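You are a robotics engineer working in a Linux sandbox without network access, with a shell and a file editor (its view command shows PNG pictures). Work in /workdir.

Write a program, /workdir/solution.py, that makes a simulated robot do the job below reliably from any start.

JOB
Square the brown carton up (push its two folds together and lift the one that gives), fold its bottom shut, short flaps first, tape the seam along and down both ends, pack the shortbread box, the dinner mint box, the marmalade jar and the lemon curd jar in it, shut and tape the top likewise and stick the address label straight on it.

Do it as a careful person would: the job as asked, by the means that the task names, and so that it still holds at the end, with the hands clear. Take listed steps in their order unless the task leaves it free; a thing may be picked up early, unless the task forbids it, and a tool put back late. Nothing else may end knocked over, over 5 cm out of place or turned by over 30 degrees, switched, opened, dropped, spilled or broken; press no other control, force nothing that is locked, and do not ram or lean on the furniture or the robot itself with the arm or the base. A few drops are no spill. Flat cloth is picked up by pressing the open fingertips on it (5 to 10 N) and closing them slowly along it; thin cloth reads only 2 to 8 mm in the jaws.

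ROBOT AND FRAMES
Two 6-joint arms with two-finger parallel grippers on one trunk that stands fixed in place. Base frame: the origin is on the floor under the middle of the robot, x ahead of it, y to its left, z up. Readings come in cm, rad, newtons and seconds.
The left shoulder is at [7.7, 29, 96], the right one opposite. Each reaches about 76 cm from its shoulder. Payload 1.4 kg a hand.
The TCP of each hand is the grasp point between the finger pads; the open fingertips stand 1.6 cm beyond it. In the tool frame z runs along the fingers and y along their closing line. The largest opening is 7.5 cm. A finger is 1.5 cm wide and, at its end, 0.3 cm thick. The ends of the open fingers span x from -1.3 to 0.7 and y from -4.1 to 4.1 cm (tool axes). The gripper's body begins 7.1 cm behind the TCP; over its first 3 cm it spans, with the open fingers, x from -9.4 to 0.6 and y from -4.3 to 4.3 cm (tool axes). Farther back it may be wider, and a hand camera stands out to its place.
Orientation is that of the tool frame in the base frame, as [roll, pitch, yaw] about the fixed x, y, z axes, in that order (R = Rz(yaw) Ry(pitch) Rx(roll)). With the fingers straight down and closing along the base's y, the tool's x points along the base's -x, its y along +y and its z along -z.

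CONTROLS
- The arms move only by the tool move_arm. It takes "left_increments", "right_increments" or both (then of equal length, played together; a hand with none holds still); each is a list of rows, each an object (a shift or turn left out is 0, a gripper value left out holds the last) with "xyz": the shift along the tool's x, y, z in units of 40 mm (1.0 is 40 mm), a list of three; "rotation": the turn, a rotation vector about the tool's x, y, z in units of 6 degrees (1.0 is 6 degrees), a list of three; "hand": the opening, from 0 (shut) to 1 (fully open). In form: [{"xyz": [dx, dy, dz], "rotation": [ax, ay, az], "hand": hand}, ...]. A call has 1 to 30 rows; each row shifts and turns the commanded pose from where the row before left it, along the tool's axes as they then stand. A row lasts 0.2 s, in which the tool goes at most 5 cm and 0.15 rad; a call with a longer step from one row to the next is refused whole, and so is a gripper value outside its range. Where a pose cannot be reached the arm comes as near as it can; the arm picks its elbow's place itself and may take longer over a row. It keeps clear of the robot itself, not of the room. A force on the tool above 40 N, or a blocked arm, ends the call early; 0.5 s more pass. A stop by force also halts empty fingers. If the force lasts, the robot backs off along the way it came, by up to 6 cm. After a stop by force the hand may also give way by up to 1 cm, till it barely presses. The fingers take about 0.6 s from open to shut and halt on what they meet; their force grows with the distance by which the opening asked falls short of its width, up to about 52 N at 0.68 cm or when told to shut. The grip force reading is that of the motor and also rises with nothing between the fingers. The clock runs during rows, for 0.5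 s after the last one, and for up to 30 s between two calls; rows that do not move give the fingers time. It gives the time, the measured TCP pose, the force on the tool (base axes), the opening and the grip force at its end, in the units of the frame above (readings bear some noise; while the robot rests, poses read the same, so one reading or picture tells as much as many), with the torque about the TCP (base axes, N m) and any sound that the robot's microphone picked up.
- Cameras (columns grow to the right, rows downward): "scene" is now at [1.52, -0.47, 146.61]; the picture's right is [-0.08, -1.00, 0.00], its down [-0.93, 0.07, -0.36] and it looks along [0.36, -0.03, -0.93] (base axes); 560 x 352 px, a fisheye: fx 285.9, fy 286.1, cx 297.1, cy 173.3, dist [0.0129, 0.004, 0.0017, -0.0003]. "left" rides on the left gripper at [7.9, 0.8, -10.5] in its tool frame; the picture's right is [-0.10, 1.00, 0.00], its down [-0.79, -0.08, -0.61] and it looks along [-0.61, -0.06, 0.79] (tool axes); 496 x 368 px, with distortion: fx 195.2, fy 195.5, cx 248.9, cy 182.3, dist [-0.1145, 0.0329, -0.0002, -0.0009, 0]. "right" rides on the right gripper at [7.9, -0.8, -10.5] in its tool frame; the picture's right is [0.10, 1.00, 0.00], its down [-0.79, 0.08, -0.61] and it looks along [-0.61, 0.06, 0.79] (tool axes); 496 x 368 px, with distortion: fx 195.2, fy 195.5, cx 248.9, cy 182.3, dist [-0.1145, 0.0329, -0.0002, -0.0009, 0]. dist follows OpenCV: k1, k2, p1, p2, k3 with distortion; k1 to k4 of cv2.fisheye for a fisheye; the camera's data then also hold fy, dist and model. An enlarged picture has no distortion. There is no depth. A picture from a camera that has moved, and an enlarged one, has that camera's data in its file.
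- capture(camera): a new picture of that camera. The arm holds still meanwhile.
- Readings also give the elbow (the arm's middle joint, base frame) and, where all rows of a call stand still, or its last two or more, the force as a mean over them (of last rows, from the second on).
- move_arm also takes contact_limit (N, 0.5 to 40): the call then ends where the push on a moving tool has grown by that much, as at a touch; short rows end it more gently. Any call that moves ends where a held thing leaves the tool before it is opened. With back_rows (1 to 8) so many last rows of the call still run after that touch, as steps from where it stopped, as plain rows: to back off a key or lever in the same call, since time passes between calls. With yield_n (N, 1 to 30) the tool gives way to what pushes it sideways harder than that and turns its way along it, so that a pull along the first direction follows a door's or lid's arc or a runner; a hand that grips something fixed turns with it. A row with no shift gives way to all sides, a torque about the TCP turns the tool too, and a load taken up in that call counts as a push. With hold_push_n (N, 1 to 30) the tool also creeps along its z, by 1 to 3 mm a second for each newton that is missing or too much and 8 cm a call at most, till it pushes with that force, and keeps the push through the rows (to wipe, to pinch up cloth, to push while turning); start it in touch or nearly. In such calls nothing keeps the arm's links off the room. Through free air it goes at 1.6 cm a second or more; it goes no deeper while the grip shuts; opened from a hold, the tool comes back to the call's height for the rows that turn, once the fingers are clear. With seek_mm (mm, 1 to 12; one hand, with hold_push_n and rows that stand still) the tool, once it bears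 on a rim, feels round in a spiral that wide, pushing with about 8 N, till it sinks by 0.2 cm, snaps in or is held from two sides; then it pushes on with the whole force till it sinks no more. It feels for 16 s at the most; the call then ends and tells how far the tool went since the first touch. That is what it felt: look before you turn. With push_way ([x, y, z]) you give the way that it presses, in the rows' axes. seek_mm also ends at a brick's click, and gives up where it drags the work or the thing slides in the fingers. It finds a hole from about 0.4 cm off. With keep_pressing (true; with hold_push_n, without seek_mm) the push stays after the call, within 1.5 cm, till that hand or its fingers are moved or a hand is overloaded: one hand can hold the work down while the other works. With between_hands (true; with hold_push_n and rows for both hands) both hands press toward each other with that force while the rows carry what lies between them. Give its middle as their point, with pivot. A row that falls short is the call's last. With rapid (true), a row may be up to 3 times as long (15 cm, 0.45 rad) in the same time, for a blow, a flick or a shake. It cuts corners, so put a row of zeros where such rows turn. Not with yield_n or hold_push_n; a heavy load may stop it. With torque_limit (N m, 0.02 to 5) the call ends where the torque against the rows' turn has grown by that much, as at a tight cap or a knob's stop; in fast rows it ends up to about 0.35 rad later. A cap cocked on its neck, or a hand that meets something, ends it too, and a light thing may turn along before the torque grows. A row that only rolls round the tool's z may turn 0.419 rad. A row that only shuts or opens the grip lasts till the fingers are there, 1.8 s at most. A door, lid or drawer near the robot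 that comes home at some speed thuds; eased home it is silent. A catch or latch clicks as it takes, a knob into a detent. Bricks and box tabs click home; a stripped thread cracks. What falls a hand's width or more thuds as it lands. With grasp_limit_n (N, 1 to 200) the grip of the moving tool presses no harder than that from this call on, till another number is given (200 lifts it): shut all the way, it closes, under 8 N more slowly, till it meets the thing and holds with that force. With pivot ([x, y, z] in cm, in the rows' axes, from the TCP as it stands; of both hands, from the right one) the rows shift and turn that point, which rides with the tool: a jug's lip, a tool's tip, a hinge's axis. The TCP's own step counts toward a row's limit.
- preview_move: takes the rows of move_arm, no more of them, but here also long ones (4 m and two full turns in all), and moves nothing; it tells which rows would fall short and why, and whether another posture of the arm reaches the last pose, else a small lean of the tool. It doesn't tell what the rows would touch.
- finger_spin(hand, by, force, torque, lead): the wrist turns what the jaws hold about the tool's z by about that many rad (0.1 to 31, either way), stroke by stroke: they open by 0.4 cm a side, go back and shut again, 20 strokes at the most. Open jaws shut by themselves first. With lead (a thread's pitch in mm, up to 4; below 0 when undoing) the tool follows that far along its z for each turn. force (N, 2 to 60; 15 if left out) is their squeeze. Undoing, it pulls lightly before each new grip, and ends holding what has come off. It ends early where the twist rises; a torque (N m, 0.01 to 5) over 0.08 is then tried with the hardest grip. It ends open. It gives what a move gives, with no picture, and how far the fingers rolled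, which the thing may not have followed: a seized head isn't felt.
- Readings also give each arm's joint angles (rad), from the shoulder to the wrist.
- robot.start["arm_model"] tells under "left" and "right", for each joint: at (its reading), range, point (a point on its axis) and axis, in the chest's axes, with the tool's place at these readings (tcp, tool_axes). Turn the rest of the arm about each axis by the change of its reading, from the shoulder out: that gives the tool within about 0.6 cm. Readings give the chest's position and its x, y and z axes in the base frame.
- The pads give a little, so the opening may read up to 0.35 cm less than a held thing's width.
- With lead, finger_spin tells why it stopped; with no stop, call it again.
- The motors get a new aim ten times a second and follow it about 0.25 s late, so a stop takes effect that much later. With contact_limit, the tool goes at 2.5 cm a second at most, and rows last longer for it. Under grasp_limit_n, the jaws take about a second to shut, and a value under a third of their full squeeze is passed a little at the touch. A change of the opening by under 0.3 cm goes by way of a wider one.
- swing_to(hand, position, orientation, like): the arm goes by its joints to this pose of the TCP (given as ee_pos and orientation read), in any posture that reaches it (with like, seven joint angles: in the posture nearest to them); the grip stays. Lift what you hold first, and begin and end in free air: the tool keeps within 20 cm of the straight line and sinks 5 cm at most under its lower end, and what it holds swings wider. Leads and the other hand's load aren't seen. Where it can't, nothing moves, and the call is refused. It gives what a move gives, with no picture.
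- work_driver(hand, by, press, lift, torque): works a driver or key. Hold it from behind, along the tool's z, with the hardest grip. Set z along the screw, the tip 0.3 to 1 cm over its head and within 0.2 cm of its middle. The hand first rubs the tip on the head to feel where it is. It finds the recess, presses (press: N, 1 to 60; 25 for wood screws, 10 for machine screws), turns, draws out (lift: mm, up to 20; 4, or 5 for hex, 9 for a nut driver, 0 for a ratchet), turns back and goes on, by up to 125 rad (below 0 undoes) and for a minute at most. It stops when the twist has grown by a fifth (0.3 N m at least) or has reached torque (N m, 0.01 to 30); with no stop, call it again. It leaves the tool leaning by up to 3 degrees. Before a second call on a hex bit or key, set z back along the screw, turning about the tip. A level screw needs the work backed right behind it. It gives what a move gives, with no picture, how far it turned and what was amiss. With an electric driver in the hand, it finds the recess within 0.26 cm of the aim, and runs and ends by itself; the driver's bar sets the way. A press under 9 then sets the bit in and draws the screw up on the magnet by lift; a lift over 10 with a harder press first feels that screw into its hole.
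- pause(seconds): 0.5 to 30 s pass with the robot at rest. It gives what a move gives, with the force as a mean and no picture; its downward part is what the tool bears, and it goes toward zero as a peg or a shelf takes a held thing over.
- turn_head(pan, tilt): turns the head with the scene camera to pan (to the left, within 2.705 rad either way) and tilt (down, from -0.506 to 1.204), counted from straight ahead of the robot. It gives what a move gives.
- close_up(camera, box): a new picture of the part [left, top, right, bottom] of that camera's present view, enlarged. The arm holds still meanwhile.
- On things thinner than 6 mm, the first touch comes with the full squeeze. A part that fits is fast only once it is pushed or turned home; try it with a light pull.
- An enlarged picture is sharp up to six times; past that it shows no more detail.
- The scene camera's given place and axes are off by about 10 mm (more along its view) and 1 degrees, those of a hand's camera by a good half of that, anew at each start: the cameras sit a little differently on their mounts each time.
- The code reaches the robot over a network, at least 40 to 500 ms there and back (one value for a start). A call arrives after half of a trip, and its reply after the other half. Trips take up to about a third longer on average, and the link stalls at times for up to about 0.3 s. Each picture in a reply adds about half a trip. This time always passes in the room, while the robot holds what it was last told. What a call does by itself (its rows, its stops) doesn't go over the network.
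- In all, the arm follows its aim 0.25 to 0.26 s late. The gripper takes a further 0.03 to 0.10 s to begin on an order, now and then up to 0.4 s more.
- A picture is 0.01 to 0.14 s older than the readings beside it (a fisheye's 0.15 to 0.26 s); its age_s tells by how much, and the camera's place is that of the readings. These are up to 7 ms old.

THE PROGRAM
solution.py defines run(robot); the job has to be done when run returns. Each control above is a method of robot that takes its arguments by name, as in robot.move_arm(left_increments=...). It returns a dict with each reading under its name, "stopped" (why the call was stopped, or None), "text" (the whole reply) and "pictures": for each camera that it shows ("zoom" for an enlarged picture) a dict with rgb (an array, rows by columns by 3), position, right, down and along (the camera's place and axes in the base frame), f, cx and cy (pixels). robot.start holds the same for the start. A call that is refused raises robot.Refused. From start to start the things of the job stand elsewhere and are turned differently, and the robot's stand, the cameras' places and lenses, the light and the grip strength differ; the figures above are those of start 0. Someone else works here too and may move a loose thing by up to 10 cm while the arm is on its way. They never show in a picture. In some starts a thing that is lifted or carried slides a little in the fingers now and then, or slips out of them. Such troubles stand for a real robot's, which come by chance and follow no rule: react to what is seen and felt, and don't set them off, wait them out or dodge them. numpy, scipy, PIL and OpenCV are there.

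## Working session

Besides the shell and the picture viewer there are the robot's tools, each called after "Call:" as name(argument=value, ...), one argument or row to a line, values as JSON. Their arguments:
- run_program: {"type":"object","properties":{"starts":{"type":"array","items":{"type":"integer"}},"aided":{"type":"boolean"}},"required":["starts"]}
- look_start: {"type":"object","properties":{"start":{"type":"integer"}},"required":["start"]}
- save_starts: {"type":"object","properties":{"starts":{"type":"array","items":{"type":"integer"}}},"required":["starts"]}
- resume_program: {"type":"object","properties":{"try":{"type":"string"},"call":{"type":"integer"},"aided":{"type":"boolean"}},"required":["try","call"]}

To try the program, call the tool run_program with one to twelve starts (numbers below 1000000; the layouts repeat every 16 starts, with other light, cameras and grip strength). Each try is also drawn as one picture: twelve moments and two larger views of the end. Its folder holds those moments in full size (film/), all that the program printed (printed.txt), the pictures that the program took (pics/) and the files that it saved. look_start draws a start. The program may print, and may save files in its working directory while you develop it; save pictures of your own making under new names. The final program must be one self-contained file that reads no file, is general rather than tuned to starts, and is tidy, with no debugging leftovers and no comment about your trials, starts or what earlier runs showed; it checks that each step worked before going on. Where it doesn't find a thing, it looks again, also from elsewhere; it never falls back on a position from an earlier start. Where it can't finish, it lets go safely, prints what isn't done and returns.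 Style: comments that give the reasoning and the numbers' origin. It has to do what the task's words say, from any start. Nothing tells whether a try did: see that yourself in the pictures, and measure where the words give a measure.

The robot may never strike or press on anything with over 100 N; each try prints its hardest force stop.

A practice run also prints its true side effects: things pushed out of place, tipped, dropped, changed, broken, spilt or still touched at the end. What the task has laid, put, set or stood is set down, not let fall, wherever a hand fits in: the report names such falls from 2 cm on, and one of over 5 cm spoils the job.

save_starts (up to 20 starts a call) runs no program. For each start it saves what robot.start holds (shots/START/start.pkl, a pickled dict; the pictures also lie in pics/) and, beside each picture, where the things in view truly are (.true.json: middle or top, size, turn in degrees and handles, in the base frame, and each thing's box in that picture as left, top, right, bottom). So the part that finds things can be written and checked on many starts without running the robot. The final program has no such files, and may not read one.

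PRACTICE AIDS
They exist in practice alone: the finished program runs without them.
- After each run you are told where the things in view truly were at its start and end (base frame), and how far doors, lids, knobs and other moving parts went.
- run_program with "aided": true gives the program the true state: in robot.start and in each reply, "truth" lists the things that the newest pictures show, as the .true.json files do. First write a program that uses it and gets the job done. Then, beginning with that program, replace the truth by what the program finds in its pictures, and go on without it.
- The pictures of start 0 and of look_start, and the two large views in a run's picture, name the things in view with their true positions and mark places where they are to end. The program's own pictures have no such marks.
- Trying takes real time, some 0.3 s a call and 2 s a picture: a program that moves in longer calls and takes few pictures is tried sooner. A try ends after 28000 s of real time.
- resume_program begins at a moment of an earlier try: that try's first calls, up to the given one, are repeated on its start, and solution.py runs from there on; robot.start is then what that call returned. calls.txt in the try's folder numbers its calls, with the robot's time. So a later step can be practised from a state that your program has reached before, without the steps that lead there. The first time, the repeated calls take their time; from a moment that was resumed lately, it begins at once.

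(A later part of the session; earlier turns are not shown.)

```bash
cd /workdir; cat s3/g_3pack.py s3/g_4label.py
```

```text
    # ------------------------------------------------------------ the goods

    def pinches(self, name, packing, margin=0):
        """Ways to pinch a thing where it stands, the best first, as (score, hand, posture). For
        packing the hand has to stand as it will in the carton: tilted by 6 on a box, by 40 on a jar."""
        mid, axes, size = self.room.blocks[name]
        jar, found = abs(size[0] - size[1]) < 0.1, []
        gauge = self.room.gauge(['box'] if self.c.angle < 10 else [], [name])
        for hand in [self.packer] if packing else SIDE:
            if jar:
                outward = azimuth(mid - V(6, 30 * SIDE[hand], 0))
                ways = [(heading(outward + a), tilt, 0, 0, abs(a) / 300 + abs(tilt - 40) / 200)
                        for a in range(-120, 121, 15) for tilt in ((40,) if packing else (0, 20, 40, 50, 58))]
            elif packing:
                ways = [(s * axes[:, 0], 6, lean, size[0] / 2 - 2.4, abs(lean) / 30)
                        for s in (1, -1) for lean in (0, 6, -6)]
            else:
                ways = [(rot(Z, skew) @ axes[:, 0] * s, tilt, lean, along, (abs(lean) + abs(skew) + 2 * abs(along)) / 30)
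                        for s in (1, -1) for tilt in (0, 15, 30, 42, 49) for along in (0, -1.5, -3, 2)
                        for lean, skew in [(0, 0)] + [k * V(*a) for k in (1, -1) for a in ((7, 0), (10, 10), (10, 18), (12, 27))]]
            for way, tilt, lean, along, cost in ways:
                R = rot(way, lean) @ camera_out(way, tilt)
                tip = V(*mid[:2], TABLE + (3.6 if jar else 1.2 + abs(lean) / 30)) + way * along
                p = tip - R @ TIP + jar * way * TIP[2] * sin(tilt)
                q, slack = solve(hand, p, R)
                above, slack_above = solve(hand, p + Z * 7, R)
                spare = min(slack.min(), slack_above.min())
                if spare > 0.035 + 0.07 * margin:
                    clear = min(gauge(spheres(hand, k, 7.5)).min() for k in (q, above))
                    if clear > 0.4 + 0.35 * margin:
                        found.append((min(clear, 0.9) + 3 * min(spare, 0.25) - cost - 0.3 * (hand == 'right'), hand, q))
        return sorted(found, key=lambda f: -f[0])

    def pick(self, name, choose):
        """Pinch a thing as choose() says, by hand and posture, and lift it. Returns the hand."""
        b, size = self.b, GOODS[name]
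        self.see(name)
        for _ in range(4):
            hand, q = choose()
            mid, axes = self.poses[name]
            self.rest([OTHER[hand]])
            b.travel({hand: offset(hand, q, Z * 7)}, 7.5)
            # It may have been moved while the arm was on its way.
            support, seen, turned = self.eye.below(name, mid, axes, hand)
            note('  below', support, seen - mid, azimuth(turned[:, 0]) - azimuth(axes[:, 0]))
            if support > 0.55 and norm((seen - mid)[:2]) < 1.7 and turned[:, 0] @ axes[:, 0] > cos(10):
                break
            self.rest()
            self.see(name)
            if norm(self.poses[name][0] - mid) < 0.6 and self.poses[name][1][:, 0] @ axes[:, 0] > cos(5):
                b.travel({hand: offset(hand, q, Z * 7)}, 7.5)
                seen = seen if support > 0.55 else mid
                break
        else:
            raise Failed(f'the {name} does not stay put')
        # Part of what the hand's camera sees as an offset is the hand's unknown lean.
        aside = 0.6 * (seen - mid) * (1, 1, 0)
        q = offset(hand, q, aside)
        b.move({hand: [offset(hand, q, Z * z) for z in (5, 2.5, 0)]}, speed=9)
        b.grip(hand, 0, grasp_limit_n=25)
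        note('pinch', name, hand, b.gap(hand), b.point(hand) - mid)
        if not size[1] - 0.8 < b.gap(hand) < size[1] + 1.6 and not DRY:
            b.grip(hand, 7.5)
            b.shift({hand: Z * 7})
            raise Failed(f'the {name} is not in the hand')
        self.hold(hand, name, mid + aside, axes)
        b.move({hand: [pressing(hand, offset(hand, q, Z * z), Z * GOODS_WEIGHT, ZERO) for z in (0, 3.5, 7)]}, speed=12)
        return hand

    def set_down(self, hand, q, height, opening):
        """Lower what the hand holds from `height` to the posture q, let go and rise again. If it
        is held up on the way down it is raised again instead, and the answer is False."""
        b, name = self.b, self.holds[hand][0]
        way = [offset(hand, q, Z * z) for z in np.linspace(height, 0, int(height / 3) + 2)]
        b.travel({hand: pressing(hand, way[0], Z * GOODS_WEIGHT, ZERO)})
        b.move({hand: [pressing(hand, k, Z * GOODS_WEIGHT, ZERO) for k in way[1:-1]]}, speed=12)
        b.move({hand: [offset(hand, q, -Z * 0.3)]}, speed=5)
        short = b.pose(hand)[0][2] - tool_pose(hand, q)[0][2]
        note('set', short, b.gap(hand), state(b)[:50])
        lost = b.gap(hand) < 1 and not DRY
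        if short > 2.2 or lost:
            b.move({hand: way[::-1]}, speed=12)
            expect(not lost, f'the {name} has left the hand')
            return False
        self.poses[name] = self.held(hand)
        self.release(hand, min(7.5, b.gap(hand) + opening))
        b.move({hand: way[-2::-1]}, speed=14)
        return True

    def stand(self, hand, mid, axes):
        name, at, held = self.holds[hand]
        expect(self.set_down(hand, reach(hand, mid, axes @ held.T, at), 7, 3), f'the {name} could not be set down')
        self.place(name, mid, axes)

    def plan_move(self, name, free):
        """The best way to stand a thing elsewhere, clear of the blocks in `free` too: a score, whether
        it can be taken for packing there, its middle and axes there, and the hand and posture to pinch it."""
        places, kinds, options = self.free_places(name, free), set(), [(-99, False)]
        for score, hand, q in self.pinches(name, False):
            kind = (hand, *np.round(tool_pose(hand, q)[1][:, 2] * 1.6))
            if kind not in kinds and len(kinds) < 9:
                kinds.add(kind)
                rating, *place = self.best_place(name, hand, q, places)
                options += [(rating + 2 * score, *place, hand, q)] if place else []
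        return max(options, key=first)

    def bring(self, name, free):
        plan = []

        def choose():
            plan[:] = self.plan_move(name, free)
            if not plan[2:]:
                # Any other place will do as a way station, from which the other hand can go on.
                plan[:] = self.plan_move(name, {'here': self.room.blocks[name]})
            expect(plan[2:], f'the {name} cannot be stood anywhere better')
            note('place', name, plan[4], plan[0], self.room.blocks[name][0], plan[2])
            return plan[4:]

        self.stand(self.pick(name, choose), *plan[2:4])
        self.rest()

    def fetch(self, name):
        """Bring a thing to where it can be taken for packing, after any other that takes up that place."""
        blocks = self.room.blocks
        if not self.plan_move(name, {})[1]:
            for other in [n for n in GOODS if n != name and n in blocks]:
                block = blocks.pop(other)
                plan = self.plan_move(name, {})
                blocks[other] = block
                if plan[1]:
                    self.bring(other, {'wanted': (*plan[2:4], GOODS[name] + 5)})
                    break
        self.bring(name, {})

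    def free_places(self, name, free):
        """Free places on the table for a thing, the best first, as (score, middle, turn)."""
        mid, axes, size = self.room.blocks[name]
        others = Room()
        others.blocks = {**self.room.blocks, **free}
        gauge, eye, options = others.gauge(ignore=['table', name]), self.eye, []
        for x in np.arange(max(eye.front + 4, 24), 62, 3):
            for y in np.arange(eye.side + 98, -20, -2.5):
                for turn in (0, 30, -30, 60, -60, 90, -90):
                    there, T = V(x, y, mid[2]), rot(Z, turn)
                    body = outline(there, T @ axes, size)
                    clear = min(gauge(body).min(), body[:, 0].min() - eye.front, eye.side + 102 - body[:, 1].max())
                    if clear > 2.2:
                        options.append((min(clear, 5) - 0.06 * norm(there[:2] - V(38, 25)) - abs(turn) / 150, there, T))
        return sorted(options, key=lambda o: -o[0])

    def best_place(self, name, hand, q, places):
        """For a thing pinched at posture q: the first four parts of such a plan, at the best of the places."""
        mid, axes, size = was = self.room.blocks[name]
        p, R = tool_pose(hand, q)
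        gauge, best = self.room.gauge(ignore=[name]), (-99,)
        for score, there, T in places:
            if score < best[0]:
                break
            q, slack = solve(hand, there + T @ (p - mid), T @ R)
            if slack.min() > 0.12 and gauge(spheres(hand, q, 7.5)).min() > 0.2:
                self.room.blocks[name] = block = (there, T @ axes, size)
                cost = 0 if self.pinches(name, True, 1) else 3 if self.pinches(name, True) else 6
                best = max(best, (score - cost, cost < 6, *block[:2]), key=first)
        self.room.blocks[name] = was
        return best

    def slot(self, name, hand):
        """Where a thing's middle goes in the carton, and the hand's axes there. With its camera the hand
        is 20 cm long, so it only fits in lengthwise; it leans so that the fingers' roots clear the side wall."""
        c, (u, w), size = self.c, SLOTS[name], GOODS[name]
        R = rot(c.u, math.copysign(8, -w)) @ camera_out(-SIDE[hand] * c.u, 40 if 'jar' in name else 6)
        return c.at(u * SIDE[hand], w, CARD + 0.3 + size[2] / 2 - HEIGHT), R

    def pack(self, name):
        b = self.b

        def choose():
            for _ in range(3):
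                ways = self.pinches(name, True)
                if ways:
                    return ways[0][1:]
                self.fetch(name)
                self.see(name)
            raise Failed(f'the {name} cannot be taken')

        self.see_carton()
        hand = self.pick(name, choose)
        slot, R = self.slot(name, hand)
        # The hand has about 1 cm of room to either side. If it jams, it was that much off.
        for inward in (0, 0.8, -0.6, 1.4):
            q = reach(hand, slot - self.c.w * np.sign(SLOTS[name][1]) * inward, R, self.holds[hand][1])
            note('pack', name, hand, inward)
            if self.set_down(hand, q, 20.5, 1.2):
                break
        else:
            raise Failed(f'the {name} does not go into its place')
        self.room.drop(name)
        told_packed(self, name, hand)
        self.rest([hand])

    def choose_packer(self):
        """The left hand packs if it reaches into the carton well enough, else the right one."""
        def spare(hand):
            poses = [(*self.slot(name, hand), 0 if 'jar' in name else 3) for name in SLOTS]
            return min(solve(hand, p - SIDE[hand] * self.c.u * along, R)[1].min() for p, R, along in poses)
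        self.packer = 'left' if spare('left') > min(0.0, spare('right')) else 'right'
        note('packer', self.packer, spare('left'), spare('right'))

    def make_room(self):
        """Stand aside the goods that are behind the carton or too near its left fold."""
        c = self.c
        fold = c.mid + c.u * LENGTH / 2 - c.across * WIDTH / 2
        zone = Room()
        zone.blocks = {'fold': (V(*(fold + c.u * 2.5)[:2], TABLE), c.axes, V(8, 20, 18)),
                       'behind': (V(50, fold[1] - 50, TABLE), I3, V(100, 100, 20))}
        for name in sorted(GOODS, key=lambda n: self.room.blocks[n][0][0]):
            for _ in range(3):
                if zone.gauge()(outline(*self.room.blocks[name])).min() < 0:
                    self.bring(name, zone.blocks)

    # ------------------------------------------------------------ the label

    def label_grip(self):
        """The room (cm) that the right hand has to pinch the label's overhang, its tilt, and how it is
        turned from there: as level and as straight on as the things in front of the feeder allow."""
        mid, way = self.poses['label'][0], self.poses['label'][1][:, 0]
        gauge, options = self.room.gauge(ignore=['label']), []
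        for tilt, skew, side in product((68, 58, 48), (0, 15, -15, 30, -30, 45, -45), (90, -90)):
            turn = rot(Z, side) @ rot(Y, skew)
            R, spare = camera_out(way, tilt) @ turn, 2.5
            for back in (0, 4):
                q, slack = solve('right', mid - way * LABEL_PINCH - R @ (TIP + Z * back), R)
                spare = min(spare, 15 * slack.min(), gauge(spheres('right', q, 4.5)).min())
            if min(solve('right', *self.laying_pose(turn, slope))[1].min() for slope in (58, 10)) > 0.05:
                options.append((spare + (tilt - 68) / 30 - abs(skew) / 40, spare, tilt, turn))
        return max(options, key=first, default=(-9, -9, 0, I3))[1:]

    def held_end(self, slope):
        """Where the fingertips hold the label when its free end is at its place on the near half of the top."""
        c = self.c
        return c.at(LABEL[0] / 2, LABEL_PLACE, 0.7) + (Z * sin(slope) - c.u * cos(slope)) * (2 * LABEL_PINCH + 1.5)

    def laying_pose(self, turn, slope, shift=ZERO, lean=I3):
        R = lean @ camera_out(self.c.u, 44) @ turn
        return self.held_end(slope) + shift - R @ TIP, R

    def clear_feeder(self):
        """The carton is higher than the feeder. If it leaves the hand no room there, slide it aside."""
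        was, room, options = self.c, self.label_grip()[0], []
        if room < 0.9:
            for c in self.spots(was, was.mid[:2], work_turn)[:160:3]:
                self.place_carton(c)
                options.append((min(self.label_grip()[0], 1.3), c))
            self.place_carton(was)
            good = max([k for k, _ in options] + [room])
            if good > room + 0.4:
                self.bring_carton(lambda: [c for k, c in options if k > good - 0.2], 0)
                self.rest()

    def peel_label(self):
        """Pinch the label's overhang and lift it off its feeder."""
        b = self.b
        self.clear_feeder()
        spare, tilt, turn = self.label_grip()
        note('label grip', spare, tilt, np.degrees(rvec(turn)))
        mid, axes = self.poses['label']
        way = axes[:, 0]
        R = camera_out(way, tilt) @ turn
        q = reach('right', mid - way * LABEL_PINCH, R, TIP)
        b.travel({'right': offset('right', q, -R[:, 2] * 4)}, 4.5)
        support, seen, _ = self.eye.label(mid, axes, 'right')
        lag = tool_pose('right', b.told['right'])[0] - b.pose('right')[0]
        note('label below', support, seen - mid, lag)
        expect(support > 0.4 and norm(seen - mid) < 3.5, 'the label is not before the fingers')
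        # Tips that are 0.6 cm higher or 0.9 cm further back than this only bend the label.
        q = offset('right', q, seen - mid + lag + way * 0.7 + Z * 0.2)
        b.move({'right': [offset('right', q, -R[:, 2] * k) for k in (4, 2, 0)]}, speed=5)
        self.label_turn = turn
        for gap in (1.5, 0, 0):
            with suppress(Stopped):
                b.grip('right', gap, grasp_limit_n=200)
        b.move({'right': [offset('right', q, Z * z - way * z / 3) for z in (2, 5, 9, 13)]}, speed=8)

    def take_label(self):
        """Hold the label 3 cm over its place. If it is gone from the feeder, an earlier pinch has got it."""
        b = self.b
        if self.label_turn is None or self.eye.confirm('label', *self.poses['label'])[0] > 0.55:
            self.see('label')
            self.peel_label()
        b.load['right'] = carried(np.array([(0, 0, z, 3.5) for z in (4, 9)]), ZERO, self.label_turn.T @ rot(Z, 90))
        try:
            b.travel({'right': reach('right', *self.laying_pose(self.label_turn, 58, Z * 3))})
        finally:
            b.load['right'] = None
        expect(self.see_held_label(58)[0] > 0.4, 'the label is not in the hand')

    def see_held_label(self, slope):
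        along = self.c.u * cos(slope) - Z * sin(slope)
        guess = self.held_end(slope) + Z * 3 + along * LABEL_PINCH
        found = self.eye.label(guess, frame(cross(along, cross(Z, along)), along))
        note('label held', found[0], found[1] - guess, math.degrees(math.asin(-found[2][2, 0])), azimuth(found[2][:, 1]) - 90 - azimuth(self.c.u))
        return found

    def stick_label(self):
        """Set the label's free end down first, then lower the held end along its arc. The left hand
        presses it on, so that it leaves the right one's finger, and dabs it down all along."""
        self.see_carton()
        self.attempt(self.take_label, tries=4)
        b, c, turn = self.b, self.c, self.label_turn
        slope, shift, lean = 58, ZERO, I3
        for _ in range(2):
            support, mid, axes = self.see_held_label(slope)
            if support > 0.5:
                shift = shift + self.held_end(slope) + Z * 3 - (mid - axes[:, 0] * LABEL_PINCH)
                lean = rmat(cross(axes[:, 1], cross(Z, c.u))) @ lean
                slope = np.clip(math.degrees(math.asin(-axes[2, 0])), 45, 70)
            b.move({'right': [reach('right', *self.laying_pose(turn, slope, shift + Z * 3, lean))]}, speed=6)
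        b.move({'right': [reach('right', *self.laying_pose(turn, a, shift, lean)) for a in np.linspace(slope, 10, 5)]}, speed=5)

        def dab(u):
            q = fit_pose('left', c.at(u, LABEL_PLACE, 0.7), TIP, camera_out(-c.u, 40), weight=np.array([8 * c.u, c.w, 3 * Z]))[0]
            return [offset('left', q, Z * 2.2), q, pressing('left', q, -Z * 7)]

        b.travel({'left': offset('left', dab(3.5)[0], Z * 2)}, 4)
        b.move({'left': dab(3.5)}, speed=6)
        b.grip('right', 1.2)
        b.move({'right': [offset('right', b.told['right'], by) for by in (-c.u * 2.5, Z * 4 - c.u * 7)]}, speed=5)
        self.rest(['right'])
        b.move({'left': dab(3.5)[1::-1] + [q for u in (1, -1.5, -4.3, 4.8) for d in [dab(u)] for q in d + d[::-1]]}, speed=8)
        self.rest()
        c = self.see_carton()
        support, mid, axes = self.eye.label(c.at(0, LABEL_PLACE, 0.7), c.axes)
        note('label end', support, (mid - c.at()) @ np.column_stack([c.u, c.w, Z]), azimuth(axes[:, 0]) - azimuth(c.u), b.robot.now.get('address label'))
        expect(support > 0.4 and axes[:, 0] @ c.u > cos(8), 'the label is not seen straight on the carton')
```

```bash
cd /workdir; cat s3/e_1see.py s3/e_2eye.py
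```

```text
# ---------------------------------------------------------------- seeing
# Everything is found in one way: a model of the thing is laid over the picture and moved till
# its outline lies on the edges of its colour.

# Colours go by a = ln(red / green), b = ln(green / blue) and brightness v, with the robot's own
# dark grey as (0, 0, 1). The table has a, b = (-0.18, -0.16), card (0.22, 0.37), the tape roll
# (0.5, 0.86), the gold lid (0.26, 0.7), the red things (0.85 or more, 0.1) and mints (-0.4, 0.3).
COLOURS = {
    'blue': lambda a, b, v: (a + b < -0.16) & (b < 0.02),
    'card': lambda a, b, v: (a + b > 0.33) & (b > 0.18) & (a < b + 0.15),
    'gold': lambda a, b, v: (b > 0.5) & (a > 0.08) & (a < 0.42),
    'roll': lambda a, b, v: (a + b > 0.76) & (b > 0.43),
    'red': lambda a, b, v: (a - b > 0.3) & (a > 0.35),
    'green': lambda a, b, v: (b - a > 0.17) & (a < -0.05) & (b > 0.03),
    'white': lambda a, b, v: (abs(a + b - 0.08) < 0.2) & (abs(a - b) < 0.2) & (v > 0.5 * np.quantile(v, 0.98)),
    'silver': lambda a, b, v: (abs(a + b - 0.08) < 0.2) & (abs(a - b) < 0.2) & (v > 1.3),
    'black': lambda a, b, v: (abs(a + b) < 0.17) & (v < 1.45),
    'dark': lambda a, b, v: (abs(a + b - 0.05) < 0.24) & (v < 2),
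    'other': lambda a, b, v: (a + b > -0.16) | (b > 0.02),
}


class Shot:
    """A picture, with its camera's place put right by `fix` (a turn and a shift in the camera's axes)."""

    def __init__(self, pic, fix=(I3, ZERO)):
        self.pic, axes = pic, np.column_stack([pic['right'], pic['down'], pic['along']])
        self.at, self.axes = pic['position'] + axes @ fix[1], axes @ fix[0]
        self.f = pic['f']
        self.rgb = cv2.GaussianBlur(np.float32(pic['rgb']), (0, 0), 0.8 if 'dist' in pic else 1.3)
        self.masks = {}

    def balance(self, grey):
        self.grey, log = grey, np.log((self.rgb + 2) / (grey + 2))
        self.abv = (log[..., 0] - log[..., 1], log[..., 1] - log[..., 2], self.rgb.mean(2) / grey.mean())
        return self

    def mask(self, colour):
        if colour not in self.masks:
            self.masks[colour] = cv2.GaussianBlur(np.float32(COLOURS[colour](*self.abv)), (0, 0), 0.7)
        return self.masks[colour]

    def flat(self, points):
        d = (points - self.at) @ self.axes
        return d[..., :2] / np.maximum(d[..., 2:], 0.5)

    def pixels(self, points):
        pic, xy = self.pic, self.flat(points)
        r = norm(xy, axis=-1, keepdims=True) + 1e-9
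        if pic.get('model') == 'fisheye':
            t = np.arctan(r)
            xy = xy * t / r * np.polyval(np.r_[pic['dist'][::-1], 1], t * t)
        elif 'dist' in pic:
            xy = xy * np.polyval(np.r_[pic['dist'][1::-1], 1], np.minimum(r * r, 3))
        return xy * (self.f, pic.get('fy', self.f)) + (pic['cx'], pic['cy'])

    def inside(self, uv, margin=3):
        return np.all((uv > margin) & (uv < V(*self.rgb.shape[1::-1]) - 1 - margin), axis=-1)

    def read(self, image, uv):
        uv = np.float32(uv if uv.ndim == 3 else uv[None])
        return cv2.remap(image, uv, None, cv2.INTER_LINEAR)

    def colours(self, points):
        uv = self.pixels(points.reshape(-1, 3))
        return self.read(self.rgb, uv[self.inside(uv)])[0]

    def bluest(self, points):
        """The table's colour: that of the bluest eighth of these points."""
        rgb = self.colours(points)
        blueness = (rgb[:, 2] + 10) / (rgb[:, 0] + 10)
        return np.median(rgb[blueness >= np.quantile(blueness, 7 / 8)], 0)

    def share(self, colour, points):
        """How much of these points has a colour."""
        return float(self.read(self.mask(colour), self.pixels(points)).mean())

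    def silhouette(self, pieces):
        drawn = np.zeros(self.rgb.shape[:2], np.uint8)
        for p in pieces:
            cv2.fillConvexPoly(drawn, cv2.convexHull(np.int32(self.pixels(p).clip(-3e3, 3e3).round())), 1)
        return drawn

    def hidden(self, points, balls=None, blocks=()):
        """Which points lie behind spheres or blocks."""
        rays = points - self.at
        far = norm(rays, axis=1, keepdims=True)
        rays, covered = rays / far, np.zeros(len(points), bool)
        if balls is not None:
            d = balls[:, :3] - self.at
            along = rays @ d.T
            covered |= np.any((along > 0) & (along < far + balls[:, 3])
                              & (np.sum(d * d, 1) - along ** 2 < balls[:, 3] ** 2), axis=1)
        for mid, axes, size in blocks:
            t = (np.array([-size, size])[:, None] / 2 + (mid - self.at) @ axes) / (rays @ axes + 1e-9)
            enter, leave = t.min(0).max(1), t.max(0).min(1)
            covered |= (enter < leave) & (enter > 0) & (enter < far[:, 0] - 0.5)
        return covered


class Outline:
    """Points along the outline of a model: a list of convex pieces, each (colour, corners)."""

    def __init__(self, shot, pieces, cover):
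        self.shot, all_corners = shot, np.vstack([p for _, p in pieces])
        step, first, rows = max(4.0, np.ptp(shot.pixels(all_corners), axis=0).max().clip(0, 600) / 60), 0, []
        for k, (colour, p) in enumerate(pieces):
            hull = cv2.convexHull(np.float32(shot.flat(p)), returnPoints=False).ravel()
            ring = np.r_[hull, hull[0]]
            run = np.r_[0, np.cumsum(norm(np.diff(shot.pixels(p[ring]), axis=0), axis=1).clip(1e-6, 900))]
            for s in np.interp(np.arange(step / 2, run[-1], step), run, np.arange(len(ring))):
                rows.append((first + ring[int(s)], first + ring[int(s) + 1], s % 1, k))
            first += len(p)
        i, j, self.t, piece = np.array(rows).reshape(-1, 4).T
        self.i, self.j, self.colour = i.astype(int), j.astype(int), np.array([c for c, _ in pieces])[piece.astype(int)]
        points = self.points(pieces)
        self.uv = shot.pixels(points)
        ahead = shot.pixels(points + 0.01 * (all_corners[self.j] - all_corners[self.i])) - self.uv
        self.normal = ahead[:, ::-1] * (1, -1) / (norm(ahead, axis=1, keepdims=True) + 1e-9)
        self.scale = ((points - shot.at) @ shot.axes[:, 2] if 'dist' not in shot.pic
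                      else norm(points - shot.at, axis=1)) / shot.f  # cm per pixel
        # Where pieces of one colour overlap there is no edge to see.
        keep = shot.inside(self.uv) & ~cover(points)
        for colour in set(self.colour):
            mine = [p for c, p in pieces if c == colour]
            if len(mine) > 1:
                drawn = shot.silhouette(mine)
                for out in (2.5, 6):
                    keep &= (self.colour != colour) | (shot.read(drawn, self.uv + self.normal * out)[0] == 0)
        for name in ('i', 'j', 't', 'colour', 'uv', 'normal', 'scale'):
            setattr(self, name, getattr(self, name)[keep])

    def points(self, pieces):
        p = np.vstack([p for _, p in pieces])
        return p[self.i] + (p[self.j] - p[self.i]) * self.t[:, None]

    def edges(self, reach):
        """How far out (cm) each point's colour ends, within `reach`; nan where it does not."""
        shot, n = self.shot, int(np.clip(reach / self.scale.mean(), 2, 60)) + 3
        steps = np.arange(-n, n + 1.0)
        uv = self.uv[:, None] + self.normal[:, None] * steps[:, None]
        rgb, mine = shot.read(shot.rgb, uv), np.zeros(uv.shape[:2])
        for colour in set(self.colour):
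            mine[self.colour == colour] = shot.read(shot.mask(colour), uv)[self.colour == colour]
        slope = norm(rgb[:, 2:] - rgb[:, :-2], axis=2)[:, 2:-2]
        ends = mine[:, :-6] * (1 - mine[:, 6:]) * shot.inside(uv[:, 3:-3])
        k = np.argmax(ends * np.sqrt(slope) * (1 - 0.4 * abs(steps[3:-3]) / n), axis=1).clip(1, 2 * n - 7)
        row = np.arange(len(k))
        before, peak, after = (slope[row, k + d] for d in (-1, 0, 1))
        fine = np.clip((after - before) / (2 * np.maximum(2 * peak - before - after, 1e-3)), -0.7, 0.7)
        return np.where(ends[row, k] > 0.4, (steps[3:-3][k] + fine) * self.scale, np.nan)


def fit(shot, model, spread, cover, reaches=(1.8, 1.0, 0.5, 0.4)):
    """The numbers v, each near zero within its spread, that lay model(v) best on the picture; the
    share of its visible outline that then lies on an edge; and that outline's length in cm."""
    v = np.zeros(len(spread))
    for reach in reaches + (None,):
        rim = Outline(shot, model(v), cover)
        if len(rim.t) < 8:
            return v, 0.0, 0.0
        off = rim.edges(reach or 0.5)
        found = ~np.isnan(off)
        length = np.sum(np.minimum(norm(np.diff(rim.uv, axis=0), axis=1), 10) * rim.scale[1:])
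        if reach is None:
            return v, np.mean(np.abs(np.nan_to_num(off, nan=9)) < 0.3), length

        def misfit(v):
            return (np.sum((shot.pixels(rim.points(model(v))) - rim.uv) * rim.normal, 1) * rim.scale - off)[found]

        d, step = misfit(v), np.zeros(len(v))
        slopes = np.column_stack([(misfit(v + k * 0.01) - d) / 0.01 for k in np.diag(spread)])
        # Stray edges count for less and less. The whole outline counts as 30 readings, good to 0.1 cm.
        for width in reach * V(1, 0.5, 0.35, 0.25, 0.25, 0.25):
            weighted = slopes.T * (3000 / len(off) / (1 + ((d + slopes @ step) / width) ** 2))
            step = -np.linalg.solve(weighted @ slopes + np.eye(len(v)), weighted @ d + v / spread)
        v = v + step * spread


def scan(shot, pieces, middle, far, turns, cover, step=1.0):
    """The shift (within `far`) and turn about `middle` that best lay a model's outline on the picture."""
    rim = Outline(shot, pieces, cover)
    if len(rim.t) < 8:
        return ZERO, 0.0
    some = slice(None, None, len(rim.t) // 90 + 1)
    points, colours = rim.points(pieces)[some] - middle, rim.colour[some]
    out = rim.normal[some] @ shot.axes[:, :2].T * step * 0.7
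    grid = np.arange(-far, far + 0.01, step)
    shifts, best = np.array([(x, y, 0) for x in grid for y in grid if math.hypot(x, y) <= far + step / 2]), (-1,)
    for turn in turns:
        inner, outer = (shot.pixels((points + s * out) @ rot(Z, turn).T + middle + shifts[:, None]) for s in (-1, 1))
        score = sum((shot.read(shot.mask(c), inner) * (1 - shot.read(shot.mask(c), outer)))[:, colours == c].sum(1)
                    for c in set(colours)) / len(points) - 0.002 * norm(shifts, axis=1) - 0.0003 * abs(turn)
        if score.max() > best[0]:
            best = (score.max(), shifts[score.argmax()], turn)
    return best[1:]


def ring(middle, radius, *heights):
    return np.array([middle + heading(a) * radius + Z * z for z in heights for a in range(0, 360, 10)])


def placed(pieces, origin, R):
    return [(colour, origin + p @ R.T) for colour, p in pieces]


DECK = (V(4.05, 0, 88.5), I3, V(23.2, 83, 0))  # the top of the robot's own trunk
TABLE_SIZE = V(69.5, 99.8, 3)
OPEN_FINGER = np.array([(x, 3.75 + y, z) for x, z, ys in ((0.5, 1.6, (0.2, 0.25)), (-1.2, 1.6, (0.2, 0.25)),
                                                          (0.5, -7, (0.5, 2.7)), (-8.1, -7, (0.5, 2.7))) for y in ys])
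JAR = ('other', np.vstack([ring(ZERO, 2.58, -2.5, 1), ring(ZERO, 2.48, 2.7)]))
HUB = V(-10.55, 5.8, 0)
HANDLE = np.vstack([corners(V(-23, 3.25, 0), I3, V(12.4, 1.65, 2.5) + 0.6 * k) for k in I3])
# For each thing: the pieces of its model, the first of which is searched for; the height of its
# origin; and the turns to try.
LOOKS = {
    'gun': ([('red', ring(HUB, 3.88, 2.45)), ('roll', ring(HUB, 5.4, -2.4, 2.4)), ('red', HANDLE)], GUN_Z, range(-180, 180, 8)),
    'label': ([('white', corners(ZERO, I3, V(*LABEL, 0)))], LABEL_Z, range(-56, 57, 8)),
    'shortbread box': ([('red', corners(ZERO, I3, GOODS['shortbread box']))], TABLE + 1.8, range(-90, 90, 10)),
    'dinner mint box': ([('green', corners(ZERO, I3, GOODS['dinner mint box']))], TABLE + 1.5, range(-90, 90, 10)),
    'marmalade jar': ([('gold', ring(ZERO, 2.48, 2.7, 2.2)), JAR], TABLE + 3, [0]),
    'lemon curd jar': ([JAR, ('silver', ring(ZERO, 2.48, 2.7))], TABLE + 3, [0]),
}
# From the side, the tape shows on its way from the roll to the roller.
TAPING_GUN = [('red', ring(HUB, 3.88, 2.7)), ('red', HANDLE),
              ('roll', np.vstack([ring(HUB, 5.4, -2.15, 2.6), ring(ZERO, 1.2, -2.15, 2.6)]))]


def first(pair):
    return pair[0]


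class Eye:
    """Finds things. Each finding begins with how well it was seen, from 0 to 1. The head stays
    where `calibrate` turns it."""

    def __init__(self, arms):
        self.b, self.room = arms, arms.room
        self.fix, self.view = (I3, ZERO), None
        self.mounts = {hand: self.mount(hand) for hand in SIDE}

    def mount(self, hand):
        """How far a hand's camera sits from its given place, by the open fingers in its first picture."""
        (p, R), shot = self.b.pose(hand), Shot(self.b.robot.start['pictures'][hand])
        on_fingers = np.array([(0, side * y, z) for side in (1, -1) for y in (4.4, 4.8, 5.2) for z in (-3, -4, -5)])
        shot.balance(np.median(shot.colours(p + on_fingers @ R.T), 0))
        fingers = [('dark', OPEN_FINGER), ('dark', OPEN_FINGER * (1, -1, 1))]
        v, support, _ = fit(shot, lambda v: placed(fingers, p - shot.axes @ v, R), V(0.3, 0.3, 0.7),
                            lambda points: (points - p) @ R[:, 2] < -4, (1.2, 1, 0.7, 0.5, 0.3, 0.2))
        return I3, v * (support > 0.5)

    def overview(self):
        shot = Shot(self.b.robot.capture(camera='scene')['pictures']['scene'], self.fix)
        keep(self, 'all', shot)
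        deck = np.array([(x, y, DECK[0][2]) for x in (7, 9, 11, 13) for y in range(-18, 19, 3)])
        self.view = shot.balance(self.view.grey if self.view else np.median(shot.colours(deck), 0))
        return self.view

    def close_up(self, at, size):
        """An enlarged picture, `size` cm across, round a point."""
        view = self.view
        half = size / 2 / norm(at - view.at) * view.f
        mid = np.clip(view.pixels(at), half, V(*view.rgb.shape[1::-1]) - half)
        box = [int(k) for k in np.r_[mid - half, mid + half]]
        shot = Shot(self.b.robot.close_up(camera='scene', box=box)['pictures']['zoom'], self.fix)
        keep(self, 'zoom', shot)
        return shot.balance(view.grey)

    def from_hand(self, hand):
        """A hand camera's picture, its colours set by the table in it."""
        shot = Shot(self.b.robot.capture(camera=hand)['pictures'][hand], self.mounts[hand])
        keep(self, 'hand', shot)
        return shot.balance(shot.bluest(self.table_points(TABLE, 2)) * self.view.grey / self.blue)

    def table_points(self, z, step):
        """A grid over the table, up to the leaflet."""
        x, y = np.meshgrid(self.front + np.arange(0, 50, step), self.side + np.arange(0, 100, step))
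        return np.dstack([x, y, np.full(x.shape, z)])

    def cover(self, shot, *but):
        """A test for points that the robot hides, or any thing whose name does not begin as in `but`."""
        balls = np.vstack([spheres(h, self.b.joints(h), self.b.gap(h)) for h in SIDE]) + (0, 0, 0, 0.6)
        balls = balls[norm(balls[:, :3] - shot.at, axis=1) > balls[:, 3] + 3]
        blocks = [k for name, k in self.room.blocks.items() if not name.startswith(but + ('table', 'wall', 'deck'))]
        deck = (DECK[0] - Z, I3, DECK[2] + V(1.4, 1.4, 1))
        return lambda p: shot.hidden(p, balls, blocks) | (p[:, 2] < 83) & shot.hidden(p, blocks=[deck])

    def calibrate(self):
        """Find the table, and put the head camera's place right by the outlines of table and trunk."""
        self.b.robot.turn_head(pan=-0.15, tilt=1.1)
        self.fix, self.view = (I3, ZERO), None
        shot = self.overview()
        cover, mid = self.cover(shot), V(57, -16, TABLE - 1.5)
        mid += scan(shot, [('blue', corners(mid, I3, TABLE_SIZE))], mid, 24, [0], cover, 2.0)[0]

        def model(v):
            pieces = [('black', corners(*DECK)), ('blue', corners(mid + V(v[6], v[7], 0), I3, TABLE_SIZE))]
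            return [(colour, (p - shot.at - shot.axes @ v[:3]) @ rmat(shot.axes @ v[3:6]) + shot.at) for colour, p in pieces]

        v, support, _ = fit(shot, model, V(1, 1, 1.5, 0.017, 0.017, 0.017, 5, 5), cover, (4, 3, 2, 1.2, 0.8, 0.5, 0.4))
        note('calibrated', v[:3], np.degrees(v[3:6]), mid[:2] + v[6:], support)
        expect(support > 0.5, 'the table was not found')
        self.fix = (rmat(v[3:6]), v[:3])
        self.view = Shot(shot.pic, self.fix).balance(shot.grey)
        self.front, self.side, _ = corner = mid + V(v[6], v[7], 0) - TABLE_SIZE / 2
        self.blue = self.view.bluest(self.table_points(TABLE, 2))
        self.furnish(corner)

    def furnish(self, corner):
        """The table stands in a corner, with a leaflet along its back and a counter on its left."""
        for name, at, size in (('table', (30, 50, -2), (60, 102, 10)), ('wall', (20, -7.5, 29), (110, 10, 100)),
                               ('wall counter', (38, 128.5, -4.5), (60, 50, 50)), ('wall left', (44, 120.5, 29), (36, 36, 60)),
                               ('wall back', (53.7, 58.5, 24), (8, 100, 60))):
            self.room.put(name, corner + at, I3, size)

    def spots(self, shot, colour, z, width, name):
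        """The six likeliest places over the table for a patch of a colour at height z."""
        grid = self.table_points(z, 0.5)
        seen = shot.read(shot.mask(colour), shot.pixels(grid))
        seen[seen > 0] *= ~self.cover(shot, name)(grid[seen > 0])
        if name == 'label':
            seen *= grid[..., 1] < self.side + 55  # beyond the right hand's side, white is the leaflet
        score = cv2.GaussianBlur(seen, (0, 0), width / 2) - cv2.GaussianBlur(seen, (0, 0), width * 1.5)
        for _ in range(6):
            spot = grid[np.unravel_index(score.argmax(), score.shape)]
            score[norm(grid - spot, axis=2) < width] = -1
            yield spot

    def settle(self, shot, name, origin, R, far, turns=None, rise=0.01):
        """Fit a thing that stands on the table within `far` of a guess. Returns its origin and axes too."""
        (pieces, _, all_turns), cover = LOOKS[name], self.cover(shot, name)
        mark = origin + R @ pieces[0][1].mean(0)
        shift, turn = scan(shot, placed(pieces, origin, R), mark, far,
                           turns if turns and len(all_turns) > 1 else all_turns, cover)
        origin, R = mark + shift + rot(Z, turn) @ (origin - mark), rot(Z, turn) @ R
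        spread = V(3, 3, rise, 15 if len(all_turns) > 1 else 0.01)
        v, support, length = fit(shot, lambda v: placed(pieces, origin + v[:3], rot(Z, v[3]) @ R), spread, cover, (1.2, 0.7, 0.4))
        return support * min(1, length / 15), origin + v[:3], rot(Z, v[3]) @ R

    def find(self, name, shot):
        """Search a picture of the table for a thing."""
        pieces, z, _ = LOOKS[name]
        colour, patch = pieces[0]
        mark = patch.mean(0)
        return max((self.settle(shot, name, spot - mark, I3, 3)
                    for spot in self.spots(shot, colour, z + mark[2], np.ptp(patch[:, 1]), name)), key=first)

    def confirm(self, name, origin, R):
        """Fit a thing in an enlarged picture of where it is thought to be."""
        middle = np.vstack([p for _, p in placed(LOOKS[name][0], origin, R)]).mean(0)
        return self.settle(self.close_up(middle, 42 if name == 'gun' else 30), name, origin, R, 2, [-8, 0, 8])

    def below(self, name, origin, R, hand):
        """The same from a hand that hovers over it."""
        return self.settle(self.from_hand(hand), name, origin, R, 2.5, [-10, 0, 10], 1.0)

    def loose(self, shot, pieces, origin, R, pivot, spread, *but):
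        """Fit a thing that may be shifted any way from a guess, and turned about a point."""
        def pose(v):
            return pivot + v[:3] + rmat(v[3:]) @ (origin - pivot), rmat(v[3:]) @ R

        v, support, length = fit(shot, lambda v: placed(pieces, *pose(v)), np.repeat(spread, 3), self.cover(shot, *but),
                                 (3, 2.2, 1.5, 1, 0.7, 0.5, 0.4))
        return (support * min(1, length / (14 * len(pieces))), *pose(v))

    def held_gun(self, roller, R):
        """The fingers are within a centimetre and 5 degrees of where they read, which settles what
        the picture leaves open."""
        shot = self.close_up(roller + R @ GUN_MIDDLE, 44)
        # Seen at a slant, the roll's face is as pale as card.
        carton = shot.silhouette(corners(mid, axes, size + 1) for k, (mid, axes, size) in self.room.blocks.items()
                                 if k.startswith('box'))
        shot.masks['roll'] = np.maximum(shot.mask('roll'), shot.mask('card') * (1 - carton))
        return self.loose(shot, LOOKS['gun'][0] if R[2, 2] > 0.7 else TAPING_GUN, roller, R, roller + R @ GUN_GRIP, (0.6, 0.06))

    def label(self, origin, R, hand=None):
        """The label near a guess, from a hand or from the head."""
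        shot = self.from_hand(hand) if hand else self.close_up(origin, 32)
        return self.loose(shot, LOOKS['label'][0], origin, R, origin, (1.2, 0.15), 'label', 'box')

    def tape(self, c):
        """The share of the seam, and of the top of the left end, that has the tape's colour."""
        shot = self.close_up(c.at(), 44)
        return [shot.share('roll', np.array([c.at(u, w, z) for u, z in run for w in (-1, 1)]))
                for run in ([(u, 0.7) for u in range(-11, 12)], [(LENGTH / 2 + CARD, -z) for z in (0.5, 1, 1.5, 2)])]

    def flat_carton(self):
        """It lies with its creases roughly along x, so a search from there finds it."""
        return self.carton([Carton(next(self.spots(self.overview(), 'card', TABLE + 1, 27, 'box')), Y, -X, 2.0)])

    def fit_carton(self, shot, c, far, turns):
        hides = self.cover(shot, 'box', *GOODS)

        def cover(p):
            # The floor, seen in front of the table, has the colour of card.
            rays = p - shot.at
            return hides(p) | (shot.at[0] + rays[:, 0] / rays[:, 2] * (TABLE - shot.at[2]) < self.front - 1)

        def varied(c, v):
            angle, mid = 90.0 if c.taped else max(2, c.angle + v[3]), c.mid + V(v[0], v[1], v[4])
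            mid[2] = v[4] + (TABLE + CARD + WIDTH / 2 * sin(angle) if abs(c.n[2]) < 0.5 else c.rolled(0).mid[2] - 0.3)
            return c.turned(rot(Z, v[2]), mid).but(angle=angle, **{k: c.flaps[k] + d for k, d in zip(PANELS, v[5:])})

        def pieces(c):
            return [('card', corners(*block)) for block in c.blocks().values()]

        # A flap that was never folded stands within 3 degrees of its wall.
        c = varied(c.but(**{k: 0.0 for k, a in c.flaps.items() if abs(a) < 12}), np.zeros(9))
        shift, turn = scan(shot, pieces(c), c.mid, far, turns, cover, 1.0 if far < 5 else 1.5)
        c = c.turned(rot(Z, turn), c.mid + shift)
        spread = np.r_[3, 3, 10, 15 if c.angle > 10 else 1, 0.15, [{0: 3, 90: 0.5}.get(c.flaps[k], 8) for k in PANELS]]
        v, support, length = fit(shot, lambda v: pieces(varied(c, v)), spread, cover, (2.5, 1.8, 1.2, 0.8, 0.5, 0.4))
        return support * min(1, length / 50), varied(c, v)

    def carton(self, guesses):
        """The best fitting of some guesses at the carton, each moved by up to 14 cm. The first is the likeliest."""
        def best(shot, guesses, far, turns):
            found = [self.fit_carton(shot, c, far, turns) for c in guesses]
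            return max([(found[0][0] + 0.04, found[0][1])] + found[1:], key=first)

        found = best(self.close_up(guesses[0].mid, 58), guesses, 4, range(-12, 13, 6))
        if found[0] < 0.72:
            guess = best(self.overview(), guesses, 14, range(-42, 43, 7))[1]
            found = max(found, best(self.close_up(guess.mid, 58), [guess], 2, [0]), key=first)
        return found
```

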